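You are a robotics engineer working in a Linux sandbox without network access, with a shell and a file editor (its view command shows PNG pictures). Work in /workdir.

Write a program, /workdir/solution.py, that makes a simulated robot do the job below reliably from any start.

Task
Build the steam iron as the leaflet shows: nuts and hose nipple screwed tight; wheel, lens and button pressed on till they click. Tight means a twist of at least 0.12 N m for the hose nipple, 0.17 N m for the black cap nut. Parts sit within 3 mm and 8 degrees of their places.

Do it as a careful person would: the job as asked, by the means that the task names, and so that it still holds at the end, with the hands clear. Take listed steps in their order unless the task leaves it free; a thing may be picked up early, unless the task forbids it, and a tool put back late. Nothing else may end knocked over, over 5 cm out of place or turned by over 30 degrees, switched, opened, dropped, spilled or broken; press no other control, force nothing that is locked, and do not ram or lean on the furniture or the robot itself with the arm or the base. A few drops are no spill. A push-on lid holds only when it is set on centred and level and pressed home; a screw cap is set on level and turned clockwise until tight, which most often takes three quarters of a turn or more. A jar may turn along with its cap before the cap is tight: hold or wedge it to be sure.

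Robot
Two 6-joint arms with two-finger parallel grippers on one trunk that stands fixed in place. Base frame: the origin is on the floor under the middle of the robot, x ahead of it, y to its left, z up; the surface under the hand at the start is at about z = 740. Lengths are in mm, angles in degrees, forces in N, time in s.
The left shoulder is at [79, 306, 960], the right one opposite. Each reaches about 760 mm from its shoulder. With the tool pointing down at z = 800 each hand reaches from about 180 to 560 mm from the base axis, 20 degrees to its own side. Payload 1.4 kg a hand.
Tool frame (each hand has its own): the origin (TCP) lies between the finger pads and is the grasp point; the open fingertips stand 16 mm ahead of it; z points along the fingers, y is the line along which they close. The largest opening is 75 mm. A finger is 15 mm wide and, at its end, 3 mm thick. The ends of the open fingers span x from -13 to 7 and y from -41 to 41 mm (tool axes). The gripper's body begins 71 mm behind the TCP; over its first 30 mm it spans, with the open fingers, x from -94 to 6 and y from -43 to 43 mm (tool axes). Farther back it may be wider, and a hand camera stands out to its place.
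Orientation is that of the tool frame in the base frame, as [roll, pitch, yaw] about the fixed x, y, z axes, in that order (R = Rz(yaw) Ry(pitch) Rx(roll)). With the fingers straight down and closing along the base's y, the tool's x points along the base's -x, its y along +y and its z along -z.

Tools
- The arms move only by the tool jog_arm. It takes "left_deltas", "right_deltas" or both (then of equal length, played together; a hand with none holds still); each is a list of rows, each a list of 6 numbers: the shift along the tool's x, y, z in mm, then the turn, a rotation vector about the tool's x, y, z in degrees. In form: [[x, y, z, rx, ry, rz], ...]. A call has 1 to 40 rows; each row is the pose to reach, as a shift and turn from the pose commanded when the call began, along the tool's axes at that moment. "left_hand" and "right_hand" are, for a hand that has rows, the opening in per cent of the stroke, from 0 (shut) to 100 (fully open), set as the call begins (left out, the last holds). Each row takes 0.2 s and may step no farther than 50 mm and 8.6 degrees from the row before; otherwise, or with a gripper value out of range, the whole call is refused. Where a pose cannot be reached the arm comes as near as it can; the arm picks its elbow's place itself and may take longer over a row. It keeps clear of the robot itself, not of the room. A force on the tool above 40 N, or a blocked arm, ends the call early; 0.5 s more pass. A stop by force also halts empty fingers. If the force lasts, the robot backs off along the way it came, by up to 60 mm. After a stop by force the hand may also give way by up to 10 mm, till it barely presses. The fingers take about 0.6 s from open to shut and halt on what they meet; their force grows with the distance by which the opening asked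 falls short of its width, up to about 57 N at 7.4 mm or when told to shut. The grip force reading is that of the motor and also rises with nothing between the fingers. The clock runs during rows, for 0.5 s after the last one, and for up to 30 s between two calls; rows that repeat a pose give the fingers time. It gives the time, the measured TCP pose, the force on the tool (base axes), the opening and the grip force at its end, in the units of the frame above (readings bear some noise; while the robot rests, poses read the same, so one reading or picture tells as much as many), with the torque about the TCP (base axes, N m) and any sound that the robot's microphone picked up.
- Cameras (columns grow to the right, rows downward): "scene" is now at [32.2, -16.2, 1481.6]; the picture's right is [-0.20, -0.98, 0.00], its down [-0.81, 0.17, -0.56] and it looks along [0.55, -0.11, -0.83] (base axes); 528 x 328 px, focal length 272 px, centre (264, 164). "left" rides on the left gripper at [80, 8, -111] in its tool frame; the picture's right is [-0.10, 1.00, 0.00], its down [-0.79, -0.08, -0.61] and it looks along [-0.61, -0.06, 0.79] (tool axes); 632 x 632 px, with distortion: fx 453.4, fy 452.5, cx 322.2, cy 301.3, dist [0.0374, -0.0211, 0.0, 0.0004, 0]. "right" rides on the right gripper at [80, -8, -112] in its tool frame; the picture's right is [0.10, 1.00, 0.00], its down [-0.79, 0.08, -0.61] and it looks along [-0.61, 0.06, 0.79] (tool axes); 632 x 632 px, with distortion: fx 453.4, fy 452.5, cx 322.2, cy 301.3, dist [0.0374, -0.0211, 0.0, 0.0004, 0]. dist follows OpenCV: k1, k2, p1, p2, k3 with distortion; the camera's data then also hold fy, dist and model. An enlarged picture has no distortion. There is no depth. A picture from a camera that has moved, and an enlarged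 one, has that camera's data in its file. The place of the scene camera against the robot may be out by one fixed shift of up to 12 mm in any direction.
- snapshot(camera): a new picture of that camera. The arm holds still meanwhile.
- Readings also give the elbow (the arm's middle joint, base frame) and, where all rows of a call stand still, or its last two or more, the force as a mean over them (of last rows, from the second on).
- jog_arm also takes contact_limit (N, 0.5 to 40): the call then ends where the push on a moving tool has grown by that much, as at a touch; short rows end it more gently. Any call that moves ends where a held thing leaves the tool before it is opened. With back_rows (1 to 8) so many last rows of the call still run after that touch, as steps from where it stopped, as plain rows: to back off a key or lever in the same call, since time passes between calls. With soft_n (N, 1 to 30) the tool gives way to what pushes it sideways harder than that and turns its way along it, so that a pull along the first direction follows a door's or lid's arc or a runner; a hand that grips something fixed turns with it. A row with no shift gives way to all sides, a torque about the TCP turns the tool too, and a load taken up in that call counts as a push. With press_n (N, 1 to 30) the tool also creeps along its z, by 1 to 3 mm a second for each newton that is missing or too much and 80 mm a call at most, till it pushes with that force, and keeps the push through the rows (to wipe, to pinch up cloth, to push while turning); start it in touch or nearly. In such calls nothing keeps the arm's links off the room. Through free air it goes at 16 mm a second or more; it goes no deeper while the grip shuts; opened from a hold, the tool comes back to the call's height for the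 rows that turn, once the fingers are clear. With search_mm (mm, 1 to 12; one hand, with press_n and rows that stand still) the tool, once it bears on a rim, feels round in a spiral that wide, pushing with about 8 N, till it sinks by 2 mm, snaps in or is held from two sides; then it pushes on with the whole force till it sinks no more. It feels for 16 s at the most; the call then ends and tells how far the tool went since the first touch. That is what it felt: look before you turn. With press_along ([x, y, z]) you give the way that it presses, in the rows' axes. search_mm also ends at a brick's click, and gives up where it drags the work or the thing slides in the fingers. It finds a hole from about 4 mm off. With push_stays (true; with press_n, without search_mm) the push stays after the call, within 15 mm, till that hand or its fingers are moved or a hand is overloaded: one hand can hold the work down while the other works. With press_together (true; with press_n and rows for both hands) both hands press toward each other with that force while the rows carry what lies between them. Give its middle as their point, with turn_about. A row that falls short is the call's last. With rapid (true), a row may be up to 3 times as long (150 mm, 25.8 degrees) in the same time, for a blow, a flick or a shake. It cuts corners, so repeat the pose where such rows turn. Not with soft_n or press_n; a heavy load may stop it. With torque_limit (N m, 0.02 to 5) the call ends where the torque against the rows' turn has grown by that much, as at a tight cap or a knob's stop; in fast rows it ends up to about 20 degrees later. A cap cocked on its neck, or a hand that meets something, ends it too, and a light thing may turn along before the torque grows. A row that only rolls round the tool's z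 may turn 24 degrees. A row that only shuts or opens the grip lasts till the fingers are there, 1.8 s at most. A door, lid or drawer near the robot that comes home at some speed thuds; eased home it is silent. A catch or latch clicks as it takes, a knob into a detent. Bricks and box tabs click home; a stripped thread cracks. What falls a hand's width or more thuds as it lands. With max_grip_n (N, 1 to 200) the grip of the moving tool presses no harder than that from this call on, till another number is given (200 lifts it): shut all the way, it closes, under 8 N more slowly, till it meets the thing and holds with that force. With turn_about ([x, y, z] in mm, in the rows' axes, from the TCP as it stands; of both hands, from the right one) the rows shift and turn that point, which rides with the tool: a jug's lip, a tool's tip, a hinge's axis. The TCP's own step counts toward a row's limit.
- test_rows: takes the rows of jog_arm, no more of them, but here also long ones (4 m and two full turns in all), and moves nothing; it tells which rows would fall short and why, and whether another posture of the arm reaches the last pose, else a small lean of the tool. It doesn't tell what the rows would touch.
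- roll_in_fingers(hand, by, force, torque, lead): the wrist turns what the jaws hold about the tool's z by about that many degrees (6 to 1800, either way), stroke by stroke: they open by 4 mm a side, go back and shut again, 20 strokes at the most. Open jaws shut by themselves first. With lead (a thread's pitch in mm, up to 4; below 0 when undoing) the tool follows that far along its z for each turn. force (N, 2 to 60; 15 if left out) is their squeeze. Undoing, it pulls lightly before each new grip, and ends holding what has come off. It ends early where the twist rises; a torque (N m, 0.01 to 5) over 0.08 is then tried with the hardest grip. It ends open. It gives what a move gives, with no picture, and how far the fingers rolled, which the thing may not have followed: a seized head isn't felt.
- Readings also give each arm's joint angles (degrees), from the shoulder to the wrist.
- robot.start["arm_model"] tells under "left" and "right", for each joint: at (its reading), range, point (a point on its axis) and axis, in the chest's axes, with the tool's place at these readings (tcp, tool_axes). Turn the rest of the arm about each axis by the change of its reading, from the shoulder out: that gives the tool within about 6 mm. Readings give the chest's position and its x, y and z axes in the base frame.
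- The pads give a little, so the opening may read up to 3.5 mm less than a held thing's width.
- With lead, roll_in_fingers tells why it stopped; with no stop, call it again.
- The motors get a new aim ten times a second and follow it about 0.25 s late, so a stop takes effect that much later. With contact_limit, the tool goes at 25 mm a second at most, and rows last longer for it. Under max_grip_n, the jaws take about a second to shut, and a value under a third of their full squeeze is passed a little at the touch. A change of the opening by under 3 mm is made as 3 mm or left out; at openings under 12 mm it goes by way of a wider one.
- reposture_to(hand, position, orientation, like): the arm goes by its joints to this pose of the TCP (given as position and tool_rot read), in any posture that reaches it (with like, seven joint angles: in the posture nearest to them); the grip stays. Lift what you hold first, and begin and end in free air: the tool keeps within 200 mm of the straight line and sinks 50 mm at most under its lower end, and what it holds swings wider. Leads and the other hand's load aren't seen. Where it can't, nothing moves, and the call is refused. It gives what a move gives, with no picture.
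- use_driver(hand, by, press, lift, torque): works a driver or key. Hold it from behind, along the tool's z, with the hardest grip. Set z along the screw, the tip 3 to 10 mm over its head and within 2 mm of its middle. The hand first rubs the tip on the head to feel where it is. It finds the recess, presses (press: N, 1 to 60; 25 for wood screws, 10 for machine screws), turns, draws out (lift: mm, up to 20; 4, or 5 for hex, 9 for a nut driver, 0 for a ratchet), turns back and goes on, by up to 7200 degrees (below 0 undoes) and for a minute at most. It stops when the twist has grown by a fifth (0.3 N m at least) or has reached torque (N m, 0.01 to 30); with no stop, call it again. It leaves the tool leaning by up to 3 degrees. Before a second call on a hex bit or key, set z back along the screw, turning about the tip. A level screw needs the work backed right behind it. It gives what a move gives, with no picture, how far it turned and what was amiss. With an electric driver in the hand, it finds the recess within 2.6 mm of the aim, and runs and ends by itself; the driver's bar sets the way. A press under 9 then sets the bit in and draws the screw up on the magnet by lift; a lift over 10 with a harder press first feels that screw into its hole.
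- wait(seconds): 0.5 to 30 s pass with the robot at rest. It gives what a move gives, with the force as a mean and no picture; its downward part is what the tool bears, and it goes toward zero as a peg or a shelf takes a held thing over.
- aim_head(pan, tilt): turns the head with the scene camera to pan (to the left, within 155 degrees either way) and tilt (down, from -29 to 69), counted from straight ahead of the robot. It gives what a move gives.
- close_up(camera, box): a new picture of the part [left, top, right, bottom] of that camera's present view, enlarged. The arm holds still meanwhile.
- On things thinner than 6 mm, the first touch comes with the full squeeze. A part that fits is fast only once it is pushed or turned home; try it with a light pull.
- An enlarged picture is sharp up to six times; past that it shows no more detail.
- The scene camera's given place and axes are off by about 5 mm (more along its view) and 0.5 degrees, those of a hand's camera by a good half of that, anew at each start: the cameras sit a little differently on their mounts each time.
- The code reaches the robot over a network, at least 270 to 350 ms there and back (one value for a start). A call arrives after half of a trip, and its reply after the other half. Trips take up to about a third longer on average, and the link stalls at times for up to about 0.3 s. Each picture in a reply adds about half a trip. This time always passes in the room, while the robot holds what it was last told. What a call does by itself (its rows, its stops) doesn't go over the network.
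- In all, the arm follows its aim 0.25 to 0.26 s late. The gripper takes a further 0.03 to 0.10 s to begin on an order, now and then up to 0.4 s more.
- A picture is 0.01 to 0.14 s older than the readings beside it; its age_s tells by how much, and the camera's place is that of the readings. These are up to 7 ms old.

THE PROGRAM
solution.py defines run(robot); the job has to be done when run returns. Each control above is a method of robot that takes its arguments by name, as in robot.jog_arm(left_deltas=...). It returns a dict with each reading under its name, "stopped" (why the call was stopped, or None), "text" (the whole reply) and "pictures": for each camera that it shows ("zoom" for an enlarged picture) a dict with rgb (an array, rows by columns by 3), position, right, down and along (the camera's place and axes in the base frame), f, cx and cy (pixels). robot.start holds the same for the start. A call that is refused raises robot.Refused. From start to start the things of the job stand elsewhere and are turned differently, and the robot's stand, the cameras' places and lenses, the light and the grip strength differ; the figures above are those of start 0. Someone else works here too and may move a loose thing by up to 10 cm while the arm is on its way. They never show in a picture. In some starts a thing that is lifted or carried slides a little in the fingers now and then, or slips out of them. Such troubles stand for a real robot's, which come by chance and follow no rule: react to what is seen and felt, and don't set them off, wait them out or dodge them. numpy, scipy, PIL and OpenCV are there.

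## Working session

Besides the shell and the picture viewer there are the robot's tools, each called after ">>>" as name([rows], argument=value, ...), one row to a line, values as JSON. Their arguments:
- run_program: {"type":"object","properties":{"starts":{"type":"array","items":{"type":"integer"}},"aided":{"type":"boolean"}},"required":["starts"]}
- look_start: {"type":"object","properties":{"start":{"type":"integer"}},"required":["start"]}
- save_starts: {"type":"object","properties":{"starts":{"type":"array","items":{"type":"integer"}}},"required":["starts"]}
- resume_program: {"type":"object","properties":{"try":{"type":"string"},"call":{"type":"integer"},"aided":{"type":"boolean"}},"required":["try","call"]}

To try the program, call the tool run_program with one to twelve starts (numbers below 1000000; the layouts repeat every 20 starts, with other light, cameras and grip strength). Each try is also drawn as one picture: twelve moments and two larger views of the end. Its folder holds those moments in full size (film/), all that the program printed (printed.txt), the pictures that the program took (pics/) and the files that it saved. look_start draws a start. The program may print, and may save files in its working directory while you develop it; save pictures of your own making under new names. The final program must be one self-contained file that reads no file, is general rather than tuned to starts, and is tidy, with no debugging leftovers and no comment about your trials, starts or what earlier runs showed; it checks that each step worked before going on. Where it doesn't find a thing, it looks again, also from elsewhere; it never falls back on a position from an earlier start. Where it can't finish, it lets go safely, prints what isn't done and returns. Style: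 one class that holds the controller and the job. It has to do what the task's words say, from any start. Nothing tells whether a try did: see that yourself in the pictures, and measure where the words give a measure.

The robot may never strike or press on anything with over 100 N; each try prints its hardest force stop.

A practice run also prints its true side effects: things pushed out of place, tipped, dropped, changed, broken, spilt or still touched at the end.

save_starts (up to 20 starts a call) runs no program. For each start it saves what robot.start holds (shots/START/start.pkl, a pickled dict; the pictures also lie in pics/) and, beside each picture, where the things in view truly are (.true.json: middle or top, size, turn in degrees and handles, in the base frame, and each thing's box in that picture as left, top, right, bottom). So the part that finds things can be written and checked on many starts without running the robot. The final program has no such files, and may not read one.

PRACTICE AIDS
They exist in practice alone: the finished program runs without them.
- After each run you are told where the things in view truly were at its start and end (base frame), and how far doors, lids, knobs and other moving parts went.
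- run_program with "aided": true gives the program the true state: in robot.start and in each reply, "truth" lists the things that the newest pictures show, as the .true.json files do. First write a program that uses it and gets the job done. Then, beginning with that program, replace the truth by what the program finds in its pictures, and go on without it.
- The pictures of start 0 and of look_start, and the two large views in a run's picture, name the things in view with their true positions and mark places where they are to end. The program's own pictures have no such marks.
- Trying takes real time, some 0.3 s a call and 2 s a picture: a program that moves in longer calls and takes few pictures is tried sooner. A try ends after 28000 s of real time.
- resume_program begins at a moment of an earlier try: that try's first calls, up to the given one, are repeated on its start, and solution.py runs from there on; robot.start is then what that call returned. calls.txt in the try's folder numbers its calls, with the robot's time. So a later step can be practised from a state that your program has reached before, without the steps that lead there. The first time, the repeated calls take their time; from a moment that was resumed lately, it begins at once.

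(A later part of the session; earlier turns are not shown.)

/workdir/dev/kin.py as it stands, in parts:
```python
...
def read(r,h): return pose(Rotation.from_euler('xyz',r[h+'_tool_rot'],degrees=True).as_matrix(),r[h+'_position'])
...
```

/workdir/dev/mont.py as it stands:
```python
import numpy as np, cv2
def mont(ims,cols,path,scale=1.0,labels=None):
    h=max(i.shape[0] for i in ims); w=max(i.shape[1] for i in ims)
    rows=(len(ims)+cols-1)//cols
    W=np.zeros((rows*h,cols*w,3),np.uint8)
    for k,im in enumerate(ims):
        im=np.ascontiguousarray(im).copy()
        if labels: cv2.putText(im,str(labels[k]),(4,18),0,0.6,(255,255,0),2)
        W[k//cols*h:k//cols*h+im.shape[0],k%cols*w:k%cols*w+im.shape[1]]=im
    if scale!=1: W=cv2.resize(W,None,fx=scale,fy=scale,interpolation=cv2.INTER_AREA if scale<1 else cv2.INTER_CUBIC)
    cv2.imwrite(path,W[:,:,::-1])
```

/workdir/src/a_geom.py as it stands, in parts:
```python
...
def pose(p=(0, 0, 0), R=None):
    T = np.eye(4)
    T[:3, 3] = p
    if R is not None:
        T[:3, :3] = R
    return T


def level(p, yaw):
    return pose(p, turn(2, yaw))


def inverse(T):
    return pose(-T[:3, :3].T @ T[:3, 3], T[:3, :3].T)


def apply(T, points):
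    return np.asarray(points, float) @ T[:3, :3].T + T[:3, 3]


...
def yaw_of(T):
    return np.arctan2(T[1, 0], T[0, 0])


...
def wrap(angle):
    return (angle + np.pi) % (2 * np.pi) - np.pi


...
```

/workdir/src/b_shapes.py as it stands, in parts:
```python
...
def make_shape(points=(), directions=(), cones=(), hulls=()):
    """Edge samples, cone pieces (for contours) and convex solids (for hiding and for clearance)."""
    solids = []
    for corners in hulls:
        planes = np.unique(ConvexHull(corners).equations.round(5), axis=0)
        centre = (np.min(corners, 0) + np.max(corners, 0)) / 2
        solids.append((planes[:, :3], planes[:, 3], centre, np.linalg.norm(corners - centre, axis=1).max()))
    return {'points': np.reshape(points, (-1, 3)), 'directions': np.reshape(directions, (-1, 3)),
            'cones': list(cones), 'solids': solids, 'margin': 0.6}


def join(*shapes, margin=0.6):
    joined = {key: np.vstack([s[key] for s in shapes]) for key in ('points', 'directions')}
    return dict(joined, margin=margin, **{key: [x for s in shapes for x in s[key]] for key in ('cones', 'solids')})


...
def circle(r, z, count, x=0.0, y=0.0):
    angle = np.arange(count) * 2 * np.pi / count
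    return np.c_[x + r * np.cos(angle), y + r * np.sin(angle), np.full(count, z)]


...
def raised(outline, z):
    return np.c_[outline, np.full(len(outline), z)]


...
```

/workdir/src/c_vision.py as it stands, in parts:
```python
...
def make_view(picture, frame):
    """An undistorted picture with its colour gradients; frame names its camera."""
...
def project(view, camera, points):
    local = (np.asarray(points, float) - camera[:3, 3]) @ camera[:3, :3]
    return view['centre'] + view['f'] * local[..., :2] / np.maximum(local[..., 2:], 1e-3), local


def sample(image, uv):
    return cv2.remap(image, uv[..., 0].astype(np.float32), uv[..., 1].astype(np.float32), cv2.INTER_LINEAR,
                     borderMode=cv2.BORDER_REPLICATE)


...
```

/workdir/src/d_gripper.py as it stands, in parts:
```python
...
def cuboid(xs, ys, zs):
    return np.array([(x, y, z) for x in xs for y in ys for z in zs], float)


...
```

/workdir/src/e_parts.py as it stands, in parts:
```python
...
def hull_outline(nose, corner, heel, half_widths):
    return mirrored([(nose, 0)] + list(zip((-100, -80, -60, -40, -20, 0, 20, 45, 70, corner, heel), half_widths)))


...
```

View /tmp/a.png

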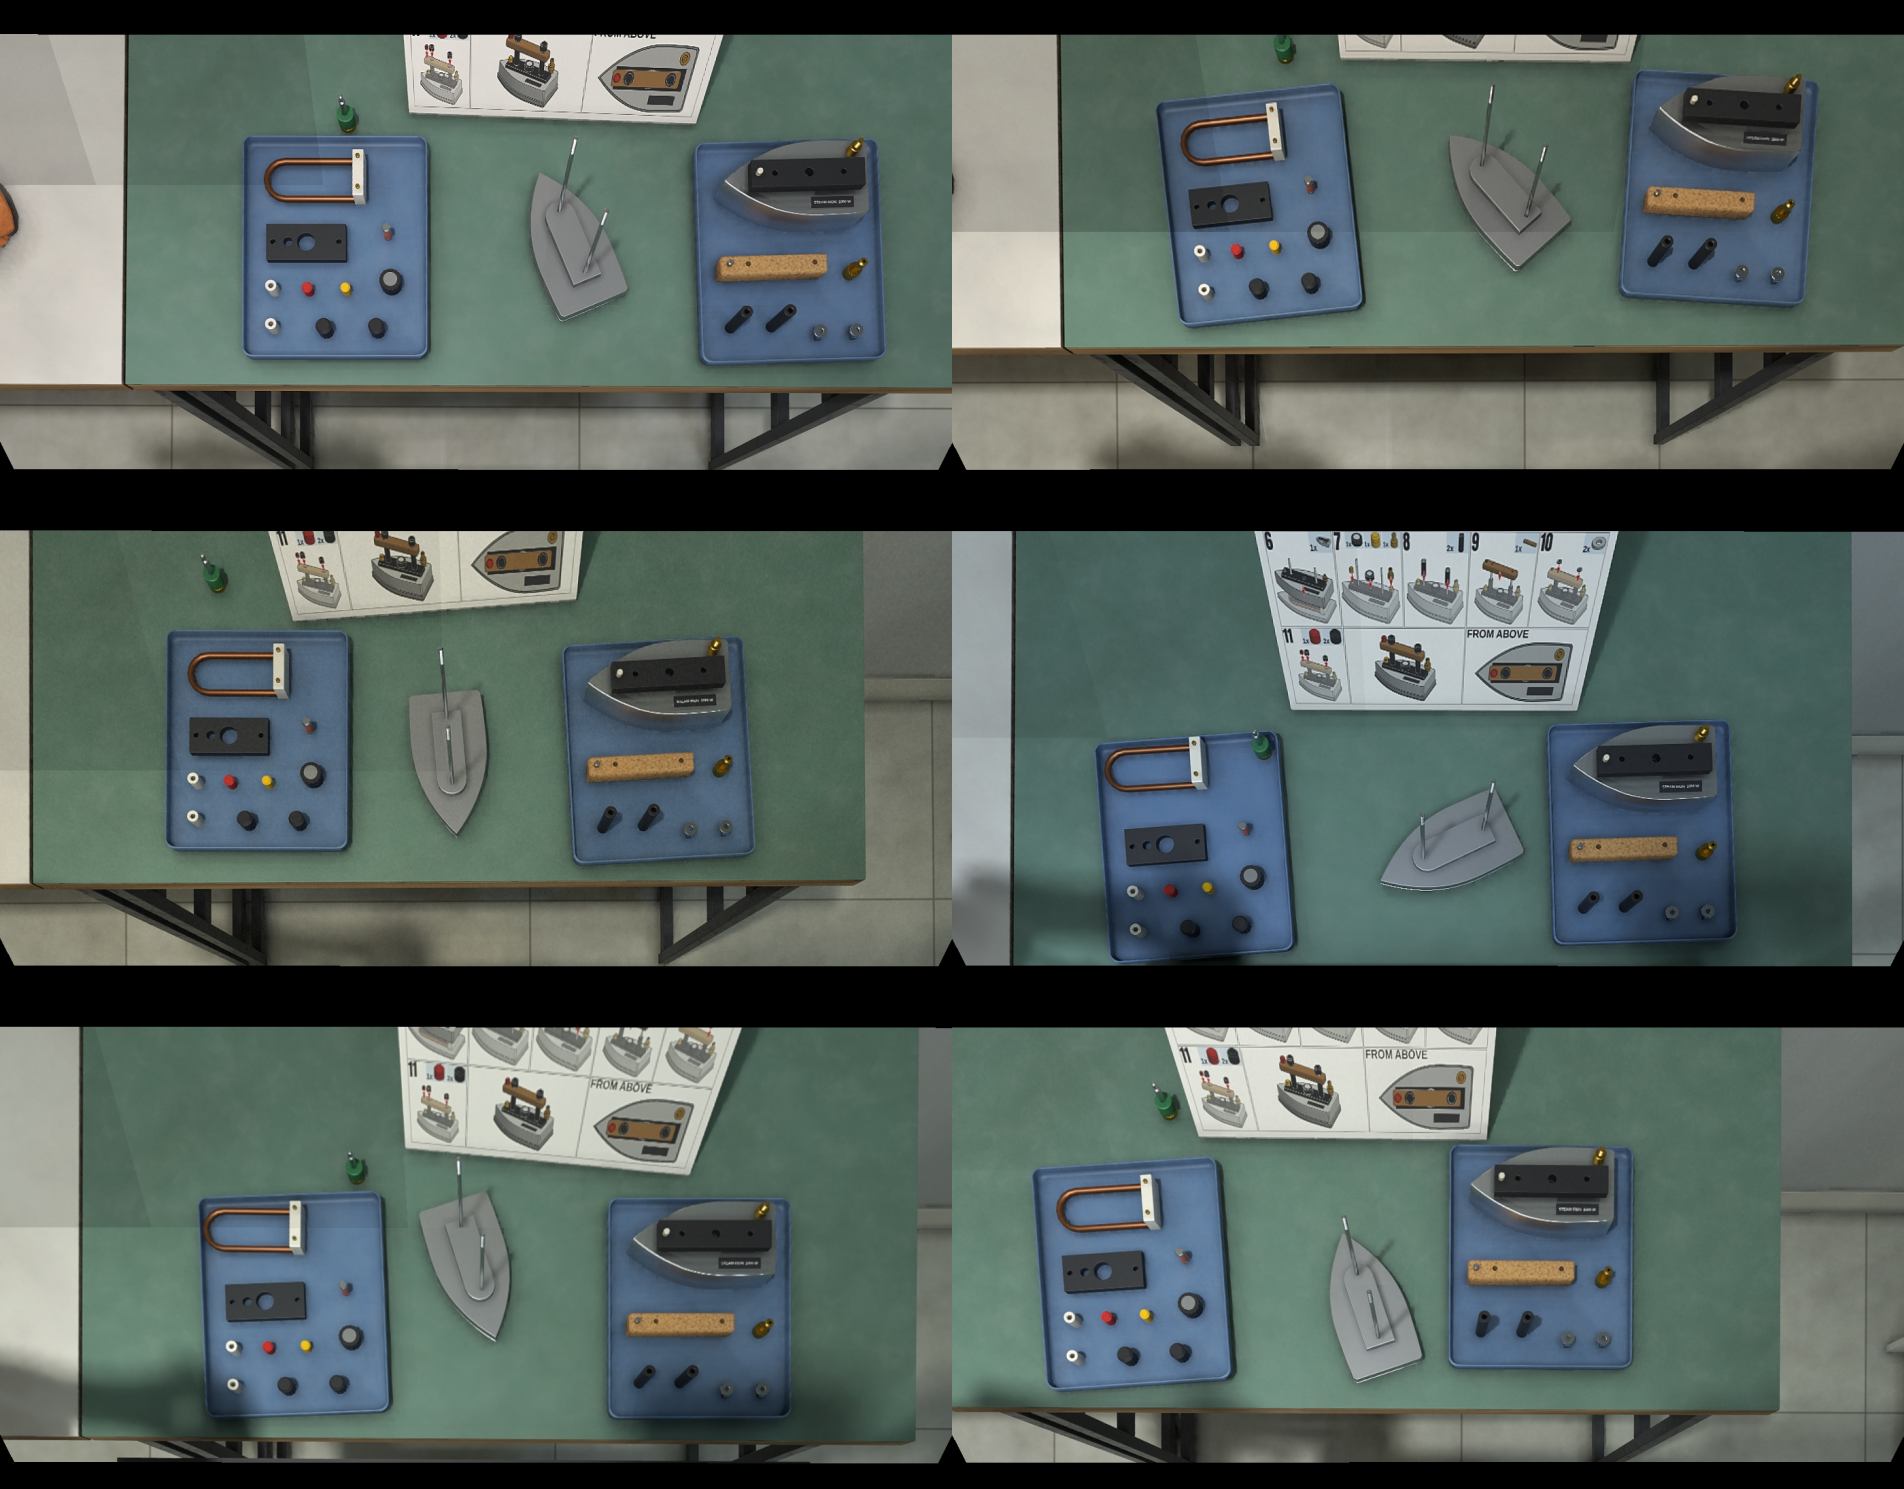

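```bash
cd /workdir && cat > src/f_survey.py <<'EOF'


# ----------------------------------------------------------------------------- finding the parts from above

MAP_X, MAP_Y = (150.0, 900.0), (-720.0, 720.0)


def camera_pose(picture):
    u, _, v = np.linalg.svd(np.c_[picture['right'], picture['down'], picture['along']])
    return pose(picture['position'], u @ v)


def table_map(pictures):
    """Joins head pictures to one that looks straight down, a pixel to a mm at the trays' floor, and gives its camera."""
    eye = camera_pose(pictures[0])[:3, 3]
    camera = pose(eye, np.array([[0, -1, 0], [-1, 0, 0], [0, 0, -1.0]]))
    x, y = np.meshgrid(np.arange(*MAP_X[::-1], -1), np.arange(*MAP_Y[::-1], -1), indexing='ij')
    floor = np.dstack([x, y, np.full(x.shape, TRAY_FLOOR)])
    total, weights = np.zeros(floor.shape, np.float32), np.full(x.shape, 1e-6, np.float32)
    for picture in pictures:
        local = apply(inverse(camera_pose(picture)), floor)
        uv = local[..., :2] / local[..., 2:] * picture['f'] + [picture['cx'] - 0.5, picture['cy'] - 0.5]
        weight = np.minimum(uv, picture['rgb'].shape[1::-1] - uv - 1).min(2).clip(0, 30)
        total += weight[..., None] * sample(np.asarray(picture['rgb'], np.float32), uv)
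        weights += weight
    return {'rgb': total / weights[..., None], 'f': eye[2] - TRAY_FLOOR,
            'cx': MAP_Y[1] - eye[1] + 0.5, 'cy': MAP_X[1] - eye[0] + 0.5}, camera
EOF
cd dev && cat > mk_maps.py <<'EOF'
from lib import *
M={}
for f in sorted(glob.glob('/workdir/runs/007_start*/data.pkl')):
    s=int(f.split('start')[1].split('/')[0]); pics,log=pickle.load(open(f,'rb'))
    m,C=table_map([p for k,p in pics.items() if k!='full']); m['rgb']=m['rgb'].round().astype('u1'); M[s]=(m,C)
pickle.dump(M,open('maps.pkl','wb'))
EOF
time python3 mk_maps.py; cat > /tmp/t.py <<'EOF'
import sys; sys.path.insert(0,'/workdir/dev')
from lib import *
M=pickle.load(open('maps.pkl','rb'))
N={'soleplate':('soleplate',14,740),'heating element':('element',0,744),'pressure plate':('plate',0,744),'thermostat':('thermostat',0,None),'thermal fuse':('fuse',0,744),'steel cover':('cover',13,744),'cork handle':('handle',9,744),'white spacer':('spacer',0,744),'handle post':('post',0,744),'washer':('washer',0,752),'black cap nut':('nut',0,744),'thermostat wheel':('wheel',0,744),'yellow lamp lens':('lens',0,744),'hose nipple':('nipple',0,744),'red steam button':('button',0,744)}
SW={'soleplate':{'top':[(0,38,13),(0,-38,13),(-85,0,13),(75,0,13),(0,0,21)],'table':[(0,75,0),(0,-75,0)]},'element':{'tube':[(x,y,6) for x in(-30,0,30) for y in(-28,28)],'block':[(68,0,19)],'tray':[(0,0,0)]},'plate':{'top':[(30,0,8),(0,20,8),(0,-20,8)]},
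'thermostat':{'side':[(-12,0,12),(-11,5,12)],'top':[(0,8,19),(0,-8,19),(-8,0,19)],'brass':[(-12,0,3)]},'fuse':{'side':[(-5.7,0,10)],'top':[(0,0,21)]},'cover':{'strip':[(25,0,45),(-25,0,45)],'sheet':[(0,36,35),(-20,-36,35),(-92,0,35)]},
'handle':{'top':[(0,0,22),(-20,0,22),(20,0,22)]},'spacer':{'top':[(0,5.7,15),(0,-5.7,15)],'side':[(-8,0,7)]},'post':{'side':[(-8,0,15),(-8,0,30)],'top':[(0,6,45),(0,-6,45)]},'washer':{'top':[(0,6.5,3),(0,-6.5,3),(6.5,0,3),(-6.5,0,3)]},'nut':{'top':[(0,0,18)],'side':[(-11,0,8)]},
'wheel':{'disc':[(0,0,14)],'rim':[(0,12.5,14),(0,-12.5,14)],'side':[(-15,0,7)]},'lens':{'top':[(0,0,13)],'side':[(-7,0,5)]},'button':{'top':[(0,0,13)],'side':[(-7,0,5)]},'nipple':{'top':[(0,7.5,12),(0,-7.5,12),(-7.5,0,12)],'side':[(-10,0,6)],'neck':[(-5,0,18)]}}
S={}
for s,(m,C) in M.items():
    th=json.load(open(glob.glob(f'/workdir/shots/{s}/pics/*scene.true.json')[0]))['things']; v=make_view(m,'cam')
    lg=np.log(v['image']+4); ft=np.dstack([lg[...,0]-lg[...,1],lg[...,2]-lg[...,1],lg.mean(2)])
    g=ft[(ft[...,0]<-.12)&(ft[...,2]>3)&(ft[...,1]<.1)]; ref=np.median(g,0); print(s,ref,end=' '); err=[]
    for t in th:
        if t['name'] not in N: continue
        n,off,z=N[t['name']]; z=z or t['foot_top_z'][0]; p=np.r_[t['centre'][:2],z]; big=n in('soleplate','element','plate','cover','handle')
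        T=level(p,np.radians(t['yaw']) if big else np.arctan2(*(p-C[:3,3])[1::-1]))@pose((off,0,0))
        fr,su,_=fit({'cam':(None,C),'b':(None,T)},{'b':SHAPES[n]},[(v,'b')],{'b':[8,8,.01,1e-4,1e-4,.03 if big else 1e-4]},[(v,['b'],25,(0,))],blur=2)
        err.append((fr['b'][1]-T)[:2,3]); S.setdefault((n,'support'),[]).append([su[0][0]]*3)
        for k,pts in SW[n].items():
            uv=project(v,C,apply(fr['b'][1],pts))[0]; S.setdefault((n,k),[]).extend(sample(ft,uv[None])[0]-ref)
    print('err',np.mean(err,0),np.std(err,0))
for k in sorted(S): print(k,len(S[k]),np.median(S[k],0),np.percentile(S[k],5,0),np.percentile(S[k],95,0))
EOF
python3 /tmp/t.py
```

```text
0 [-0.22 -0.11  4.64] err [-4.01 -6.52] [1.63 1.91]
10 [-0.25 -0.12  4.66] err [ 2.03 -0.31] [1.77 1.26]
13 [-0.22 -0.16  4.53] err [-5.47 -9.57] [2.   2.11]
15 [-0.29 -0.05  4.49] err [-6.74 -7.43] [1.07 0.59]
17 [-0.16 -0.18  4.48] err [  2.8 -15.8] [2.27 3.8 ]
2 [-0.19 -0.15  4.72] err [ 5.63 21.58] [3.19 2.83]
4 [-0.24 -0.12  4.61] err [-4.   10.51] [1.5  2.25]
6 [-0.21 -0.14  4.56] err [ 6.44 14.59] [2.13 3.1 ]
8 [-0.25 -0.13  4.55] err [ 5.53 14.41] [2.09 1.58]
('button', 'side') 1 [ 1.16  0.31 -0.72] [ 1.16  0.31 -0.72] [ 1.16  0.31 -0.72]
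('button', 'support') 1 [0.72 0.72 0.72] [0.72 0.72 0.72] [0.72 0.72 0.72]
('button', 'top') 1 [ 1.49 -0.02 -0.13] [ 1.49 -0.02 -0.13] [ 1.49 -0.02 -0.13]
('cover', 'sheet') 27 [0.19 0.09 0.04] [ 0.18  0.09 -0.06] [0.21 0.1  0.15]
('cover', 'strip') 18 [ 0.21  0.13 -0.78] [ 0.19  0.12 -0.83] [ 0.23  0.15 -0.73]
('cover', 'support') 9 [0.79 0.79 0.79] [0.74 0.74 0.74] [0.8 0.8 0.8]
('element', 'block') 9 [0.25 0.05 0.79] [0.24 0.04 0.75] [0.25 0.06 0.83]
('element', 'support') 9 [0.76 0.76 0.76] [0.69 0.69 0.69] [0.8 0.8 0.8]
('element', 'tray') 9 [0.   0.34 0.21] [-0.01  0.33  0.14] [0.01 0.35 0.26]
('element', 'tube') 54 [ 0.62 -0.24  0.06] [ 0.57 -0.28 -0.1 ] [ 0.65 -0.19  0.32]
('fuse', 'side') 7 [ 0.76 -0.05 -0.27] [ 0.74 -0.1  -0.41] [ 0.81 -0.01 -0.24]
('fuse', 'support') 7 [0.68 0.68 0.68] [0.63 0.63 0.63] [0.79 0.79 0.79]
('fuse', 'top') 7 [0.21 0.09 0.19] [0.2  0.08 0.17] [0.21 0.09 0.25]
('handle', 'support') 9 [0.84 0.84 0.84] [0.8 0.8 0.8] [0.85 0.85 0.85]
('handle', 'top') 27 [ 0.46 -0.31  0.27] [ 0.46 -0.32  0.21] [ 0.49 -0.29  0.32]
('lens', 'side') 3 [ 0.42 -0.94 -0.29] [ 0.39 -0.96 -0.56] [ 0.44 -0.62 -0.27]
('lens', 'support') 3 [0.77 0.77 0.77] [0.69 0.69 0.69] [0.78 0.78 0.78]
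('lens', 'top') 3 [ 0.45 -1.79  0.07] [ 0.43 -2.05 -0.14] [ 0.47 -1.49  0.18]
('nipple', 'neck') 5 [ 0.59 -1.31 -0.67] [ 0.52 -1.57 -0.73] [ 0.65 -1.09 -0.65]
('nipple', 'side') 5 [ 0.26 -0.68 -0.88] [ 0.22 -0.72 -1.06] [ 0.26 -0.64 -0.86]
('nipple', 'support') 5 [0.66 0.66 0.66] [0.57 0.57 0.57] [0.69 0.69 0.69]
('nipple', 'top') 15 [ 0.5  -1.14 -0.87] [ 0.47 -1.79 -1.  ] [ 0.62 -0.83 -0.79]
('nut', 'side') 18 [-0.01  0.35 -1.22] [-0.03  0.32 -1.74] [ 0.03  0.38 -1.05]
('nut', 'support') 18 [0.74 0.74 0.74] [0.7 0.7 0.7] [0.79 0.79 0.79]
('nut', 'top') 18 [ 0.22  0.13 -0.54] [ 0.21  0.11 -0.98] [ 0.24  0.14 -0.42]
('plate', 'support') 9 [0.8 0.8 0.8] [0.78 0.78 0.78] [0.81 0.81 0.81]
('plate', 'top') 27 [ 0.21  0.14 -0.46] [ 0.2   0.13 -0.57] [ 0.22  0.15 -0.38]
('post', 'side') 36 [ 0.08  0.29 -1.04] [ 0.04  0.26 -1.26] [ 0.13  0.32 -0.94]
('post', 'support') 18 [0.81 0.81 0.81] [0.77 0.77 0.77] [0.85 0.85 0.85]
('post', 'top') 36 [ 0.19  0.15 -0.75] [ 0.17  0.13 -0.89] [ 0.22  0.18 -0.68]
('soleplate', 'support') 9 [0.77 0.77 0.77] [0.74 0.74 0.74] [0.81 0.81 0.81]
('soleplate', 'table') 18 [0.01 0.   0.12] [-0.01 -0.01 -0.01] [0.02 0.01 0.17]
('soleplate', 'top') 45 [0.21 0.11 0.29] [0.19 0.09 0.13] [0.22 0.12 0.4 ]
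('spacer', 'side') 14 [0.18 0.13 0.04] [ 0.16  0.11 -0.1 ] [0.2  0.16 0.17]
('spacer', 'support') 14 [0.8 0.8 0.8] [0.75 0.75 0.75] [0.87 0.87 0.87]
('spacer', 'top') 28 [0.24 0.07 0.8 ] [0.2  0.06 0.69] [0.25 0.1  0.87]
('thermostat', 'brass') 8 [ 0.26 -0.92 -0.82] [ 0.17 -1.06 -0.97] [ 0.3  -0.41 -0.72]
('thermostat', 'side') 16 [-0.49 -0.3  -0.7 ] [-0.52 -0.32 -0.82] [-0.47 -0.18 -0.58]
('thermostat', 'support') 8 [0.66 0.66 0.66] [0.53 0.53 0.53] [0.72 0.72 0.72]
('thermostat', 'top') 24 [-0.43 -0.28 -0.32] [-0.45 -0.3  -0.38] [-0.4  -0.27 -0.21]
('washer', 'support') 13 [0.79 0.79 0.79] [0.74 0.74 0.74] [0.85 0.85 0.85]
('washer', 'top') 52 [ 0.18  0.1  -0.24] [ 0.16  0.09 -0.33] [ 0.2   0.12 -0.15]
('wheel', 'disc') 9 [0.21 0.09 0.3 ] [0.2  0.08 0.27] [0.21 0.1  0.37]
('wheel', 'rim') 18 [ 0.22  0.13 -0.56] [ 0.19  0.12 -0.62] [ 0.23  0.14 -0.49]
('wheel', 'side') 9 [ 0.09  0.28 -1.04] [ 0.06  0.26 -1.18] [ 0.11  0.32 -0.91]
('wheel', 'support') 9 [0.8 0.8 0.8] [0.77 0.77 0.77] [0.82 0.82 0.82]
real	0m10.015s
user	0m9.685s
sys	0m0.560s
```

```bash
cd /workdir && cat > src/f_survey.py <<'EOF'


# ----------------------------------------------------------------------------- finding the parts from above

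MAP_X, MAP_Y = (150.0, 900.0), (-720.0, 720.0)
LONG = ('soleplate', 'cover', 'plate', 'handle', 'element')

# Ranges of log(red / green), log(blue / green) and log brightness, counted from those of the bench.
COLOURS = {
    'table': ((-0.06, 0.06), (-0.06, 0.08), (-1.0, 0.5)),
    'tray': ((-0.15, 0.06), (0.25, 0.6), (-0.7, 0.6)),
    'steel': ((0.14, 0.28), (0.03, 0.18), (-0.4, 0.9)),
    'white': ((0.12, 0.32), (-0.02, 0.17), (0.5, 2.0)),
    'dark': ((0.12, 0.3), (0.05, 0.24), (-3.0, -0.3)),
    'black': ((-0.08, 0.26), (0.08, 0.45), (-3.0, -0.8)),
    'red': ((1.05, 3.0), (-0.4, 0.5), (-1.5, 0.6)),
    'brown': ((0.55, 1.0), (-0.16, 0.12), (-1.0, 0.2)),
    'copper': ((0.52, 0.8), (-0.4, -0.12), (-0.6, 0.7)),
    'cork': ((0.4, 0.54), (-0.42, -0.22), (-0.3, 0.7)),
    'yellow': ((0.3, 0.6), (-3.5, -1.1), (-0.35, 0.8)),
    'brass': ((0.15, 0.75), (-3.0, -0.5), (-2.0, -0.4)),
    'green': ((-0.8, -0.3), (-0.5, -0.12), (-1.3, 0.3)),
}


def spots(xs, ys, z):
    return cuboid(xs, ys, (z,))


def halo(r, height):
    """Points beside a round part that is seen from the side of -x."""
    points = circle(r + 3.5, 0, 12)
    points[points[:, 0] > 1, 2] = height
    return np.vstack([points, spots((0,), (-r - 3.5, r + 3.5), height / 2)])


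def hull_halo(z):
    return raised(hull_outline(-127, 96, 101, (23, 36, 47, 55, 60, 63, 64, 64, 63, 61, 25)), z)


# Where each part shows which colour; the first colour is the one that is sought.
SWATCHES = {
    'soleplate': {'steel': np.vstack([spots((-25, 0, 25, 50, 80), (-44, 44), 13), spots((-102, -90, 83), (0,), 13),
                                      spots((-70,), (-26, 26), 13)]), 'ground': hull_halo(6)},
    'cover': {'dark': spots((-60, -25, 20, 35, 60, 72), (-14, 14), 45), 'ground': hull_halo(20),
              'steel': np.vstack([spots((-45, -20), (-32, 32), 35), spots((5, 25, 45), (40,), 35), spots((-97, -90), (0,), 35)])},
    'plate': {'dark': np.vstack([spots((-53, -26, 0, 26, 53), (-21, 21), 8), spots((20, 26, 32), (0,), 8)]),
              'ground': np.vstack([spots((-50, 0, 50), (-33, 33), 4), spots((-64, 64), (-20, 20), 4), spots((0, FUSE_X), (0,), 6)])},
    'handle': {'cork': spots((-81, -60, -30, 0, 30, 62), (-8, 8), 22),
               'ground': np.vstack([spots((-70, -10, 50), (-24, 24), 11), spots((-96, 78), (-8, 8), 11)])},
    'element': {'copper': np.vstack([spots((-40, -10, 20, 45), (-28, 28), 6), spots((-62,), (-19, 19), 6), [(-70, 0, 6)]]),
                'white': spots((68,), (-29, -10, 10, 29), 19), 'ground': spots((-30, 0, 30), (-40, -15, 15, 40), 2)},
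    'thermostat': {'green': np.array([(-12, 0, 12), (-9, 8, 12), (-9, -8, 12), (-8, 0, 19), (0, 9, 19), (0, -9, 19)]),
                   'ground': halo(12.5, 19)},
    'wheel': {'dark': circle(12.5, 14, 8), 'steel': circle(6, 14, 6), 'ground': halo(15.5, 13)},
    'post': {'black': cuboid((-7,), (-4, 4), (6, 18, 30, 39)), 'dark': circle(6, 45, 6), 'ground': halo(8.5, 45)},
    'nut': {'dark': np.vstack([circle(7, 18, 6), [(0, 0, 18)]]), 'black': spots((-10,), (-4, 4), 7), 'ground': halo(11.2, 16)},
    'nipple': {'brass': np.vstack([circle(7.5, 12, 6), [(-10, 0, 6), (-5, 0, 18)]]), 'ground': halo(10.2, 29)},
    'spacer': {'white': circle(5.8, 15.5, 8), 'ground': halo(8, 15.5)},
    'lens': {'yellow': circle(3.5, 13, 6), 'ground': halo(7, 12)},
    'button': {'red': circle(4, 13, 6), 'ground': halo(7.7, 12)},
    'fuse': {'brown': cuboid((-5.3,), (-2, 2), (8, 12)), 'steel': circle(2, 21, 4), 'ground': halo(6, 21)},
    'washer': {'steel': circle(6.5, 2.6, 10), 'ground': circle(14, 0, 12)},
}


def camera_pose(picture):
    u, _, v = np.linalg.svd(np.c_[picture['right'], picture['down'], picture['along']])
    return pose(picture['position'], u @ v)


def map_points(rows, columns, z=TRAY_FLOOR):
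    return np.stack(np.broadcast_arrays(MAP_X[1] - rows, MAP_Y[1] - columns, z), -1)


def table_map(pictures):
    """Joins head pictures to one that looks straight down, a pixel to a mm at the trays' floor, and gives its camera."""
    eye = camera_pose(pictures[0])[:3, 3]
    floor = map_points(*np.mgrid[:MAP_X[1] - MAP_X[0], :MAP_Y[1] - MAP_Y[0]])
    total, weights = np.zeros(floor.shape, np.float32), np.full(floor.shape[:2], 1e-6, np.float32)
    for picture in pictures:
        local = apply(inverse(camera_pose(picture)), floor)
        uv = local[..., :2] / local[..., 2:] * picture['f'] + [picture['cx'] - 0.5, picture['cy'] - 0.5]
        weight = np.minimum(uv, picture['rgb'].shape[1::-1] - uv - 1).min(2).clip(0, 30)
        total += weight[..., None] * sample(np.asarray(picture['rgb'], np.float32), uv)
        weights += weight
    return ({'rgb': total / weights[..., None], 'f': eye[2] - TRAY_FLOOR, 'cx': MAP_Y[1] - eye[1] + 0.5,
             'cy': MAP_X[1] - eye[0] + 0.5}, pose(eye, np.array([[0, -1, 0], [-1, 0, 0], [0, 0, -1.0]])))


def colour_maps(image):
    """How well each pixel fits each colour, from 0 to 1."""
    logs = np.log(image + 4)
    tone = np.dstack([logs[..., 0] - logs[..., 1], logs[..., 2] - logs[..., 1], logs.mean(2)])
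    tone -= np.median(tone[(tone[..., 0] < -0.1) & (tone[..., 1] < tone[..., 0] + 0.33) & (tone[..., 2] > 3)], 0)

    def match(ranges):
        miss = [np.maximum(np.maximum(low - tone[..., k], tone[..., k] - high), 0) / soft
                for k, ((low, high), soft) in enumerate(zip(ranges, (0.04, 0.05, 0.12)))]
        return np.exp(-sum(m * m for m in miss))

    def smooth(values):
        return cv2.GaussianBlur(cv2.resize(values, None, fx=0.1, fy=0.1, interpolation=cv2.INTER_AREA), (0, 0), 2.5)

    ground = np.maximum(match(COLOURS['table']), match(COLOURS['tray']))
    tone[..., 2] -= cv2.resize(smooth(ground * (tone[..., 2] - 0.05)) / (smooth(ground) + 0.02), ground.shape[::-1])
    maps = {name: match(ranges) for name, ranges in COLOURS.items()}
    return dict(maps, ground=np.maximum(maps['table'], maps['tray']))


def likely_poses(view, camera, colours, kind, z, allowed, count):
    """The best poses, with their scores, at which a part's swatches lie on their colours."""
    swatches = SWATCHES[kind]
    key, points = next(iter(swatches.items()))
    stride, size = (4, 41) if kind in LONG else (1, 7)
    near = cv2.blur(colours[key] * allowed, (size * (2 if kind == 'element' else 1),) * 2) > 0.08
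    rows, columns = (stride * k for k in np.nonzero((near & allowed)[::stride, ::stride]))
    if not len(rows):
        return []
    eye = camera[:3, 3]
    places = eye + (map_points(rows, columns) - eye) * (eye[2] - z - points[0, 2]) / (eye[2] - TRAY_FLOOR)
    places[:, 2] = z
    away = np.arctan2(places[:, 1] - eye[1], places[:, 0] - eye[0])
    yaws = [np.full(len(places), a) for a in np.radians(np.arange(0, 360, 6))] if kind in LONG else [away]
    scores = np.ones((len(yaws), len(places)))
    for score, yaw in zip(scores, yaws):
        for colour, points in swatches.items():
            keep = np.flatnonzero(score > 0.15)[:32000]
            if len(keep):
                turned = np.exp(1j * yaw[keep])[:, None] * (points[:, 0] + 1j * points[:, 1])
                world = places[keep, None] + np.dstack([turned.real, turned.imag, 0 * turned.real + points[:, 2]])
                score[keep] *= 0.05 + 0.95 * sample(colours[colour], project(view, camera, world)[0]).mean(1)
    found = []
    while len(found) < count and scores.max() > 0.15:
        k, i = np.unravel_index(scores.argmax(), scores.shape)
        found.append((scores[k, i], level(places[i], yaws[k][i])))
        alike = np.abs(wrap(np.array(yaws) - yaws[k][i])) < 1.0
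        scores[alike & (np.linalg.norm(places - places[i], axis=1) < (40 if kind in LONG else 15))] = 0
    return found


def cover_up(mask, view, camera, T, shape):
    """Clears the pixels that a body takes up."""
    outline = cv2.convexHull(project(view, camera, apply(T, shape['skin']))[0].astype(np.float32))
    cv2.fillConvexPoly(mask, outline.round().astype(np.int32), 0)


def blobs(mask, closing, least):
    """The outlines of the large patches of a mask."""
    mask = cv2.morphologyEx(mask.astype(np.uint8), cv2.MORPH_OPEN, np.ones((3, 3), np.uint8))
    mask = cv2.morphologyEx(mask, cv2.MORPH_CLOSE, np.ones((closing, closing), np.uint8))
    outlines = cv2.findContours(mask, cv2.RETR_EXTERNAL, cv2.CHAIN_APPROX_NONE)[0]
    return [outline[:, 0] for outline in outlines if cv2.contourArea(outline) > least]


TRAY_SIZE = np.array([160.0, 133.0])
TRAY = make_shape(hulls=[cuboid((s * 152, s * 160), (-133, 133), (0, 16)) for s in (1, -1)]
                  + [cuboid((-160, 160), (s * 125, s * 133), (0, 16)) for s in (1, -1)])
RIB = make_shape(hulls=[cuboid((-12, 12), (-4, 4), (-8, 0))])
LEAFLET = make_shape(hulls=[np.vstack([spots((0, 193), (-215, 215), 0), spots((96,), (-215, 215), 266)])])


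def find_trays(colours, eye):
    """The trays' poses, with x along their longer side."""
    poses = []
    for outline in blobs(colours['tray'] > 0.6, 5, 35000):
        corners = map_points(*cv2.boxPoints(cv2.minAreaRect(outline)).T[::-1])
        corners = eye + (corners - eye) * (eye[2] - TRAY_RIM + 4) / (eye[2] - TRAY_FLOOR)
        side = max(corners[1] - corners[0], corners[2] - corners[1], key=np.linalg.norm)
        poses.append(level([*corners.mean(0)[:2], TABLE], np.arctan2(side[1], side[0])))
    return poses


def near_edge(outline):
    """The middle and the direction, away from the robot, of a patch's edge on the robot's side."""
    lowest = np.zeros(outline[:, 0].max() + 1)
    np.maximum.at(lowest, outline[:, 0], outline[:, 1])
    columns = np.flatnonzero(lowest > np.median(lowest[lowest > 0]) - 45)
    points = map_points(lowest[columns], columns)[:, :2]
    dx, dy, x, y = cv2.fitLine(points.astype(np.float32), cv2.DIST_WELSCH, 0, 0.01, 0.01).ravel()
    middle = np.mean(points[[0, -1], 1])
    return level((x + (middle - y) * dx / dy, middle, TABLE), np.arctan(-dx / dy))
EOF
python3 - <<'EOF'
import re
p='/workdir/src/b_shapes.py'; s=open(p).read()
s=s.replace('''    """Edge samples, cone pieces (for contours) and convex solids (for hiding and for clearance)."""
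    solids = []
    for corners in hulls:
        planes = np.unique(ConvexHull(corners).equations.round(5), axis=0)
        centre = (np.min(corners, 0) + np.max(corners, 0)) / 2
        solids.append((planes[:, :3], planes[:, 3], centre, np.linalg.norm(corners - centre, axis=1).max()))
    return {'points': np.reshape(points, (-1, 3)), 'directions': np.reshape(directions, (-1, 3)),
            'cones': list(cones), 'solids': solids, 'margin': 0.6}
''','''    """Edge samples, cone pieces (for contours), convex solids (for hiding and clearance) and points on their edges."""
    solids, skin = [], [np.zeros((0, 3))]
    for corners in hulls:
        hull = ConvexHull(corners)
        planes = np.unique(hull.equations.round(5), axis=0)
        centre = (np.min(corners, 0) + np.max(corners, 0)) / 2
        solids.append((planes[:, :3], planes[:, 3], centre, np.linalg.norm(corners - centre, axis=1).max()))
        for face, others, plane in zip(hull.simplices, hull.neighbors, hull.equations):
            for k in np.flatnonzero(hull.equations[others, :3] @ plane[:3] < 0.999):
                a, b = corners[np.delete(face, k)]
                skin.append(np.linspace(a, b, int(np.linalg.norm(b - a) / 4) + 2))
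    skin = np.vstack(skin)
    return {'points': np.reshape(points, (-1, 3)), 'directions': np.reshape(directions, (-1, 3)), 'cones': list(cones),
            'solids': solids, 'skin': skin[np.unique(np.round(skin / 3), axis=0, return_index=True)[1]], 'margin': 0.6}
''')
s=s.replace("for key in ('points', 'directions')}","for key in ('points', 'directions', 'skin')}")
open(p,'w').write(s)
EOF
cd dev && cat > /tmp/t.py <<'EOF'
import sys; sys.path.insert(0,'/workdir/dev')
import time; t0=time.time()
from lib import *
print('import',time.time()-t0)
M=pickle.load(open('maps.pkl','rb')); ims=[]
CNT=dict(spacer=2,post=2,nut=2,washer=2)
for s,(m,C) in M.items():
    t0=time.time(); v=make_view(m,'cam'); col=colour_maps(v['image']); im=m['rgb'].copy()
    bench=max(blobs(col['ground']>.5,9,1e5),key=len); mask=np.zeros(im.shape[:2],'u1'); cv2.fillConvexPoly(mask,cv2.convexHull(bench),1)
    trays=find_trays(col,C[:3,3]); E=near_edge(bench)
    lf=[b for b in blobs((np.maximum(col['white'],col['steel'])>.5)&(mask>0),15,8000) if b[:,1].min()<100]
    L=near_edge(max(lf,key=len)); cv2.fillPoly(mask,[max(lf,key=len)],0)
    print(s,'edge',E[:2,3],np.degrees(yaw_of(E)).round(1),'leaf',L[:2,3],np.degrees(yaw_of(L)).round(1),[(T[:2,3].round(),np.degrees(yaw_of(T)).round()) for T in trays])
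    for T,sh in [(T,TRAY) for T in trays]+[(L,LEAFLET)]:
        for u in project(v,C,apply(T,sh['skin']))[0]: cv2.circle(im,tuple(u.round().astype(int)),1,(255,255,0),-1)
    out=''
    for k in SWATCHES:
        res=[]
        for sc,T in likely_poses(v,C,col,k,740 if k=='soleplate' else 752 if k=='washer' else 744,mask>0,CNT.get(k,1)+2):
            big=k in LONG
            fr,su,_=fit({'cam':(None,C),'b':(None,T)},{'b':SHAPES[k]},[(v,'b')],{'b':[4,4,.01,1e-4,1e-4,.05 if big else 1e-4]},[(v,['b'],8,np.radians([-3,0,3]) if big else (0,))],blur=1.5)
            res.append((sc*su[0][0],sc,su[0][0],fr['b'][1]))
        res.sort(key=lambda r:-r[0]); out+=' %s:'%k[:4]+','.join('%.2f*%.2f'%r[1:3] for r in res[:CNT.get(k,1)+1])
        for r in res[:CNT.get(k,1)]:
            cover_up(mask,v,C,r[3],SHAPES[k])
            for u in project(v,C,apply(r[3],SHAPES[k]['skin']))[0]: im[int(u[1]+.5),int(u[0]+.5)]=(255,0,255)
    print('   ',out,round(time.time()-t0,1)); ims.append(im)
mont(ims[:4],2,'/tmp/a.png',0.68)
EOF
python3 /tmp/t.py
```

```text
import 0.5419299602508545
0 edge [ 314.02 -101.5 ] -0.2 leaf [ 704.15 -118.5 ] -2.2 [(array([ 505., -455.]), np.float64(-178.0)), (array([511., 205.]), np.float64(180.0))]
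     sole:1.00*0.73,0.73*0.35 cove:0.82*0.80,0.59*0.51 plat:1.00*0.80,0.85*0.74 hand:1.00*0.85,1.00*0.73 elem:0.98*0.78 ther:0.94*0.74,0.40*0.76 whee:0.26*0.78 post:1.00*0.85,1.00*0.83,0.50*0.43 nut:1.00*0.73,1.00*0.73 nipp:1.00*0.67,0.42*0.67 spac:1.00*0.84,1.00*0.83 lens:1.00*0.78 butt:1.00*0.78,0.29*0.32 fuse:1.00*0.78 wash:1.00*0.73,1.00*0.69,0.34*0.74 1.6
10 edge [270.2 102. ] -0.2 leaf [664.64 130.  ] -0.6 [(array([462., 431.]), np.float64(-176.0)), (array([ 487., -164.]), np.float64(-0.0))]
     sole:1.00*0.81,0.75*0.39 cove:0.89*0.78,0.62*0.49 plat:1.00*0.80,0.82*0.76 hand:0.96*0.84,0.96*0.74 elem:1.00*0.77 ther:0.95*0.61,0.38*0.59 whee:0.28*0.80,0.16*0.80 post:1.00*0.80,1.00*0.77,0.40*0.38 nut:1.00*0.72,1.00*0.71 nipp:0.87*0.61,0.30*0.61 spac:1.00*0.76,1.00*0.76 lens:1.00*0.73 butt:1.00*0.76,0.34*0.76 fuse:1.00*0.64 wash:1.00*0.81,1.00*0.80,0.36*0.71 1.7
13 edge [315.05  40.  ] 0.3 leaf [710.54  68.  ] 4.4 [(array([ 501., -265.]), np.float64(-177.0)), (array([516., 318.]), np.float64(180.0))]
     sole:1.00*0.77,0.79*0.39 cove:0.85*0.76,0.64*0.46 plat:1.00*0.79,0.85*0.76 hand:0.85*0.80,0.87*0.66 elem:1.00*0.70 ther:0.99*0.57,0.38*0.61 whee:0.22*0.80,0.15*0.79 post:1.00*0.82,1.00*0.81,0.41*0.38 nut:1.00*0.73,1.00*0.72 nipp:0.88*0.66,0.38*0.64 spac:1.00*0.79,1.00*0.76 lens:1.00*0.73 butt:1.00*0.78,0.36*0.78 fuse:1.00*0.64 wash:1.00*0.77,1.00*0.74,0.36*0.69 1.6
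15 edge [190.45  -6.  ] -0.1 leaf [565.35  -9.  ] -0.2 [(array([361., 340.]), np.float64(-176.0)), (array([ 382., -310.]), np.float64(-178.0))]
     sole:1.00*0.81,0.97*0.39 cove:0.98*0.80,0.64*0.45 plat:1.00*0.82,0.82*0.78 hand:1.00*0.85,1.00*0.74 elem:0.92*0.77 ther:0.87*0.64,0.38*0.64 whee:0.32*0.59,0.23*0.82 post:1.00*0.84,1.00*0.81,0.48*0.31 nut:1.00*0.73,0.26*0.59,0.22*0.57 nipp:0.88*0.60,0.35*0.61 spac:1.00*0.79,1.00*0.78 lens:1.00*0.78 butt:1.00*0.75,0.29*0.79 fuse:1.00*0.74 wash:1.00*0.85,1.00*0.85,0.35*0.34 1.7
17 edge [224.91  32.  ] 0.3 leaf [623.96  26.5 ] -0.9 [(array([ 420., -268.]), np.float64(-177.0)), (array([424., 343.]), np.float64(-171.0))]
     sole:1.00*0.78,0.95*0.43 cove:0.97*0.80,0.62*0.45 plat:1.00*0.78,0.83*0.75 hand:0.99*0.80,0.92*0.65 elem:0.83*0.66 ther:0.98*0.72,0.41*0.72 whee:0.22*0.81,0.20*0.55 post:1.00*0.82,0.98*0.79,0.45*0.46 nut:1.00*0.75,1.00*0.72 nipp:0.88*0.59,0.33*0.41 spac:1.00*0.83,1.00*0.82 lens:1.00*0.71 butt:1.00*0.73,0.29*0.73 fuse:1.00*0.69 wash:1.00*0.82,1.00*0.81,0.36*0.68 1.7
2 edge [273.07 113.5 ] -0.4 leaf [664.55 126.5 ] -2.3 [(array([ 469., -154.]), np.float64(-2.0)), (array([473., 468.]), np.float64(-5.0))]
     sole:0.96*0.77,0.85*0.38 cove:0.95*0.79,0.62*0.48 plat:1.00*0.79,0.85*0.74 hand:0.97*0.84,0.97*0.74 elem:0.98*0.80 ther:0.99*0.64,0.36*0.66 whee:0.28*0.81,0.17*0.35 post:0.97*0.77,0.93*0.76,0.38*0.45 nut:1.00*0.74,1.00*0.70,0.16*0.57 nipp:0.92*0.62,0.32*0.60 spac:1.00*0.77,1.00*0.77 lens:0.98*0.74 butt:1.00*0.74,0.29*0.75 fuse:0.93*0.68 wash:1.00*0.82,1.00*0.78,0.36*0.71 1.6
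4 edge [215.13 102.5 ] 0.2 leaf [620.79 127.5 ] -0.6 [(array([ 417., -238.]), np.float64(-6.0)), (array([427., 443.]), np.float64(-1.0))]
     sole:1.00*0.78,0.72*0.47 cove:0.92*0.79,0.61*0.45 plat:1.00*0.81,0.83*0.77 hand:1.00*0.85,1.00*0.73 elem:1.00*0.77 ther:0.98*0.66,0.37*0.67 whee:0.24*0.81,0.21*0.54 post:0.99*0.86,0.90*0.83,0.40*0.53 nut:1.00*0.77,1.00*0.72 nipp:0.95*0.59,0.29*0.47 spac:1.00*0.82,1.00*0.77 lens:1.00*0.77 butt:1.00*0.76,0.40*0.79 fuse:1.00*0.58 wash:1.00*0.81,1.00*0.75,0.33*0.69 1.5
6 edge [372.6 -83.5] 0.2 leaf [789.64 -86.5 ] -0.6 [(array([572., 246.]), np.float64(-174.0)), (array([ 597., -423.]), np.float64(-4.0))]
     sole:0.99*0.75,0.65*0.31 cove:0.62*0.52,0.42*0.32 plat:1.00*0.80,0.85*0.74 hand:0.84*0.85,0.81*0.72 elem:0.97*0.80 ther:0.85*0.50,0.23*0.51 whee:0.27*0.80,0.16*0.30 post:1.00*0.82,1.00*0.81,0.41*0.36 nut:1.00*0.76,1.00*0.76,0.18*0.26 nipp:1.00*0.64,0.44*0.63 spac:1.00*0.81,1.00*0.78 lens:0.99*0.77 butt:1.00*0.77,0.29*0.26 fuse:1.00*0.59 wash:1.00*0.78,1.00*0.76,0.46*0.28 1.7
8 edge [225.64 -33.  ] -0.4 leaf [ 629.57 -115.  ] -5.4 [(array([ 411., -324.]), np.float64(0.0)), (array([417., 265.]), np.float64(-178.0))]
     sole:1.00*0.80,0.85*0.41 cove:1.00*0.76,0.60*0.45 plat:0.98*0.81,0.84*0.78 hand:1.00*0.83,1.00*0.73 elem:0.96*0.77 ther:0.98*0.67,0.36*0.64 whee:0.22*0.76 post:1.00*0.83,1.00*0.81,0.51*0.50 nut:1.00*0.77,1.00*0.77 nipp:0.88*0.57,0.37*0.60 spac:1.00*0.76,1.00*0.75 lens:0.99*0.68 butt:1.00*0.71,0.24*0.72 fuse:1.00*0.69 wash:1.00*0.85,1.00*0.82,0.36*0.73 1.5
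```

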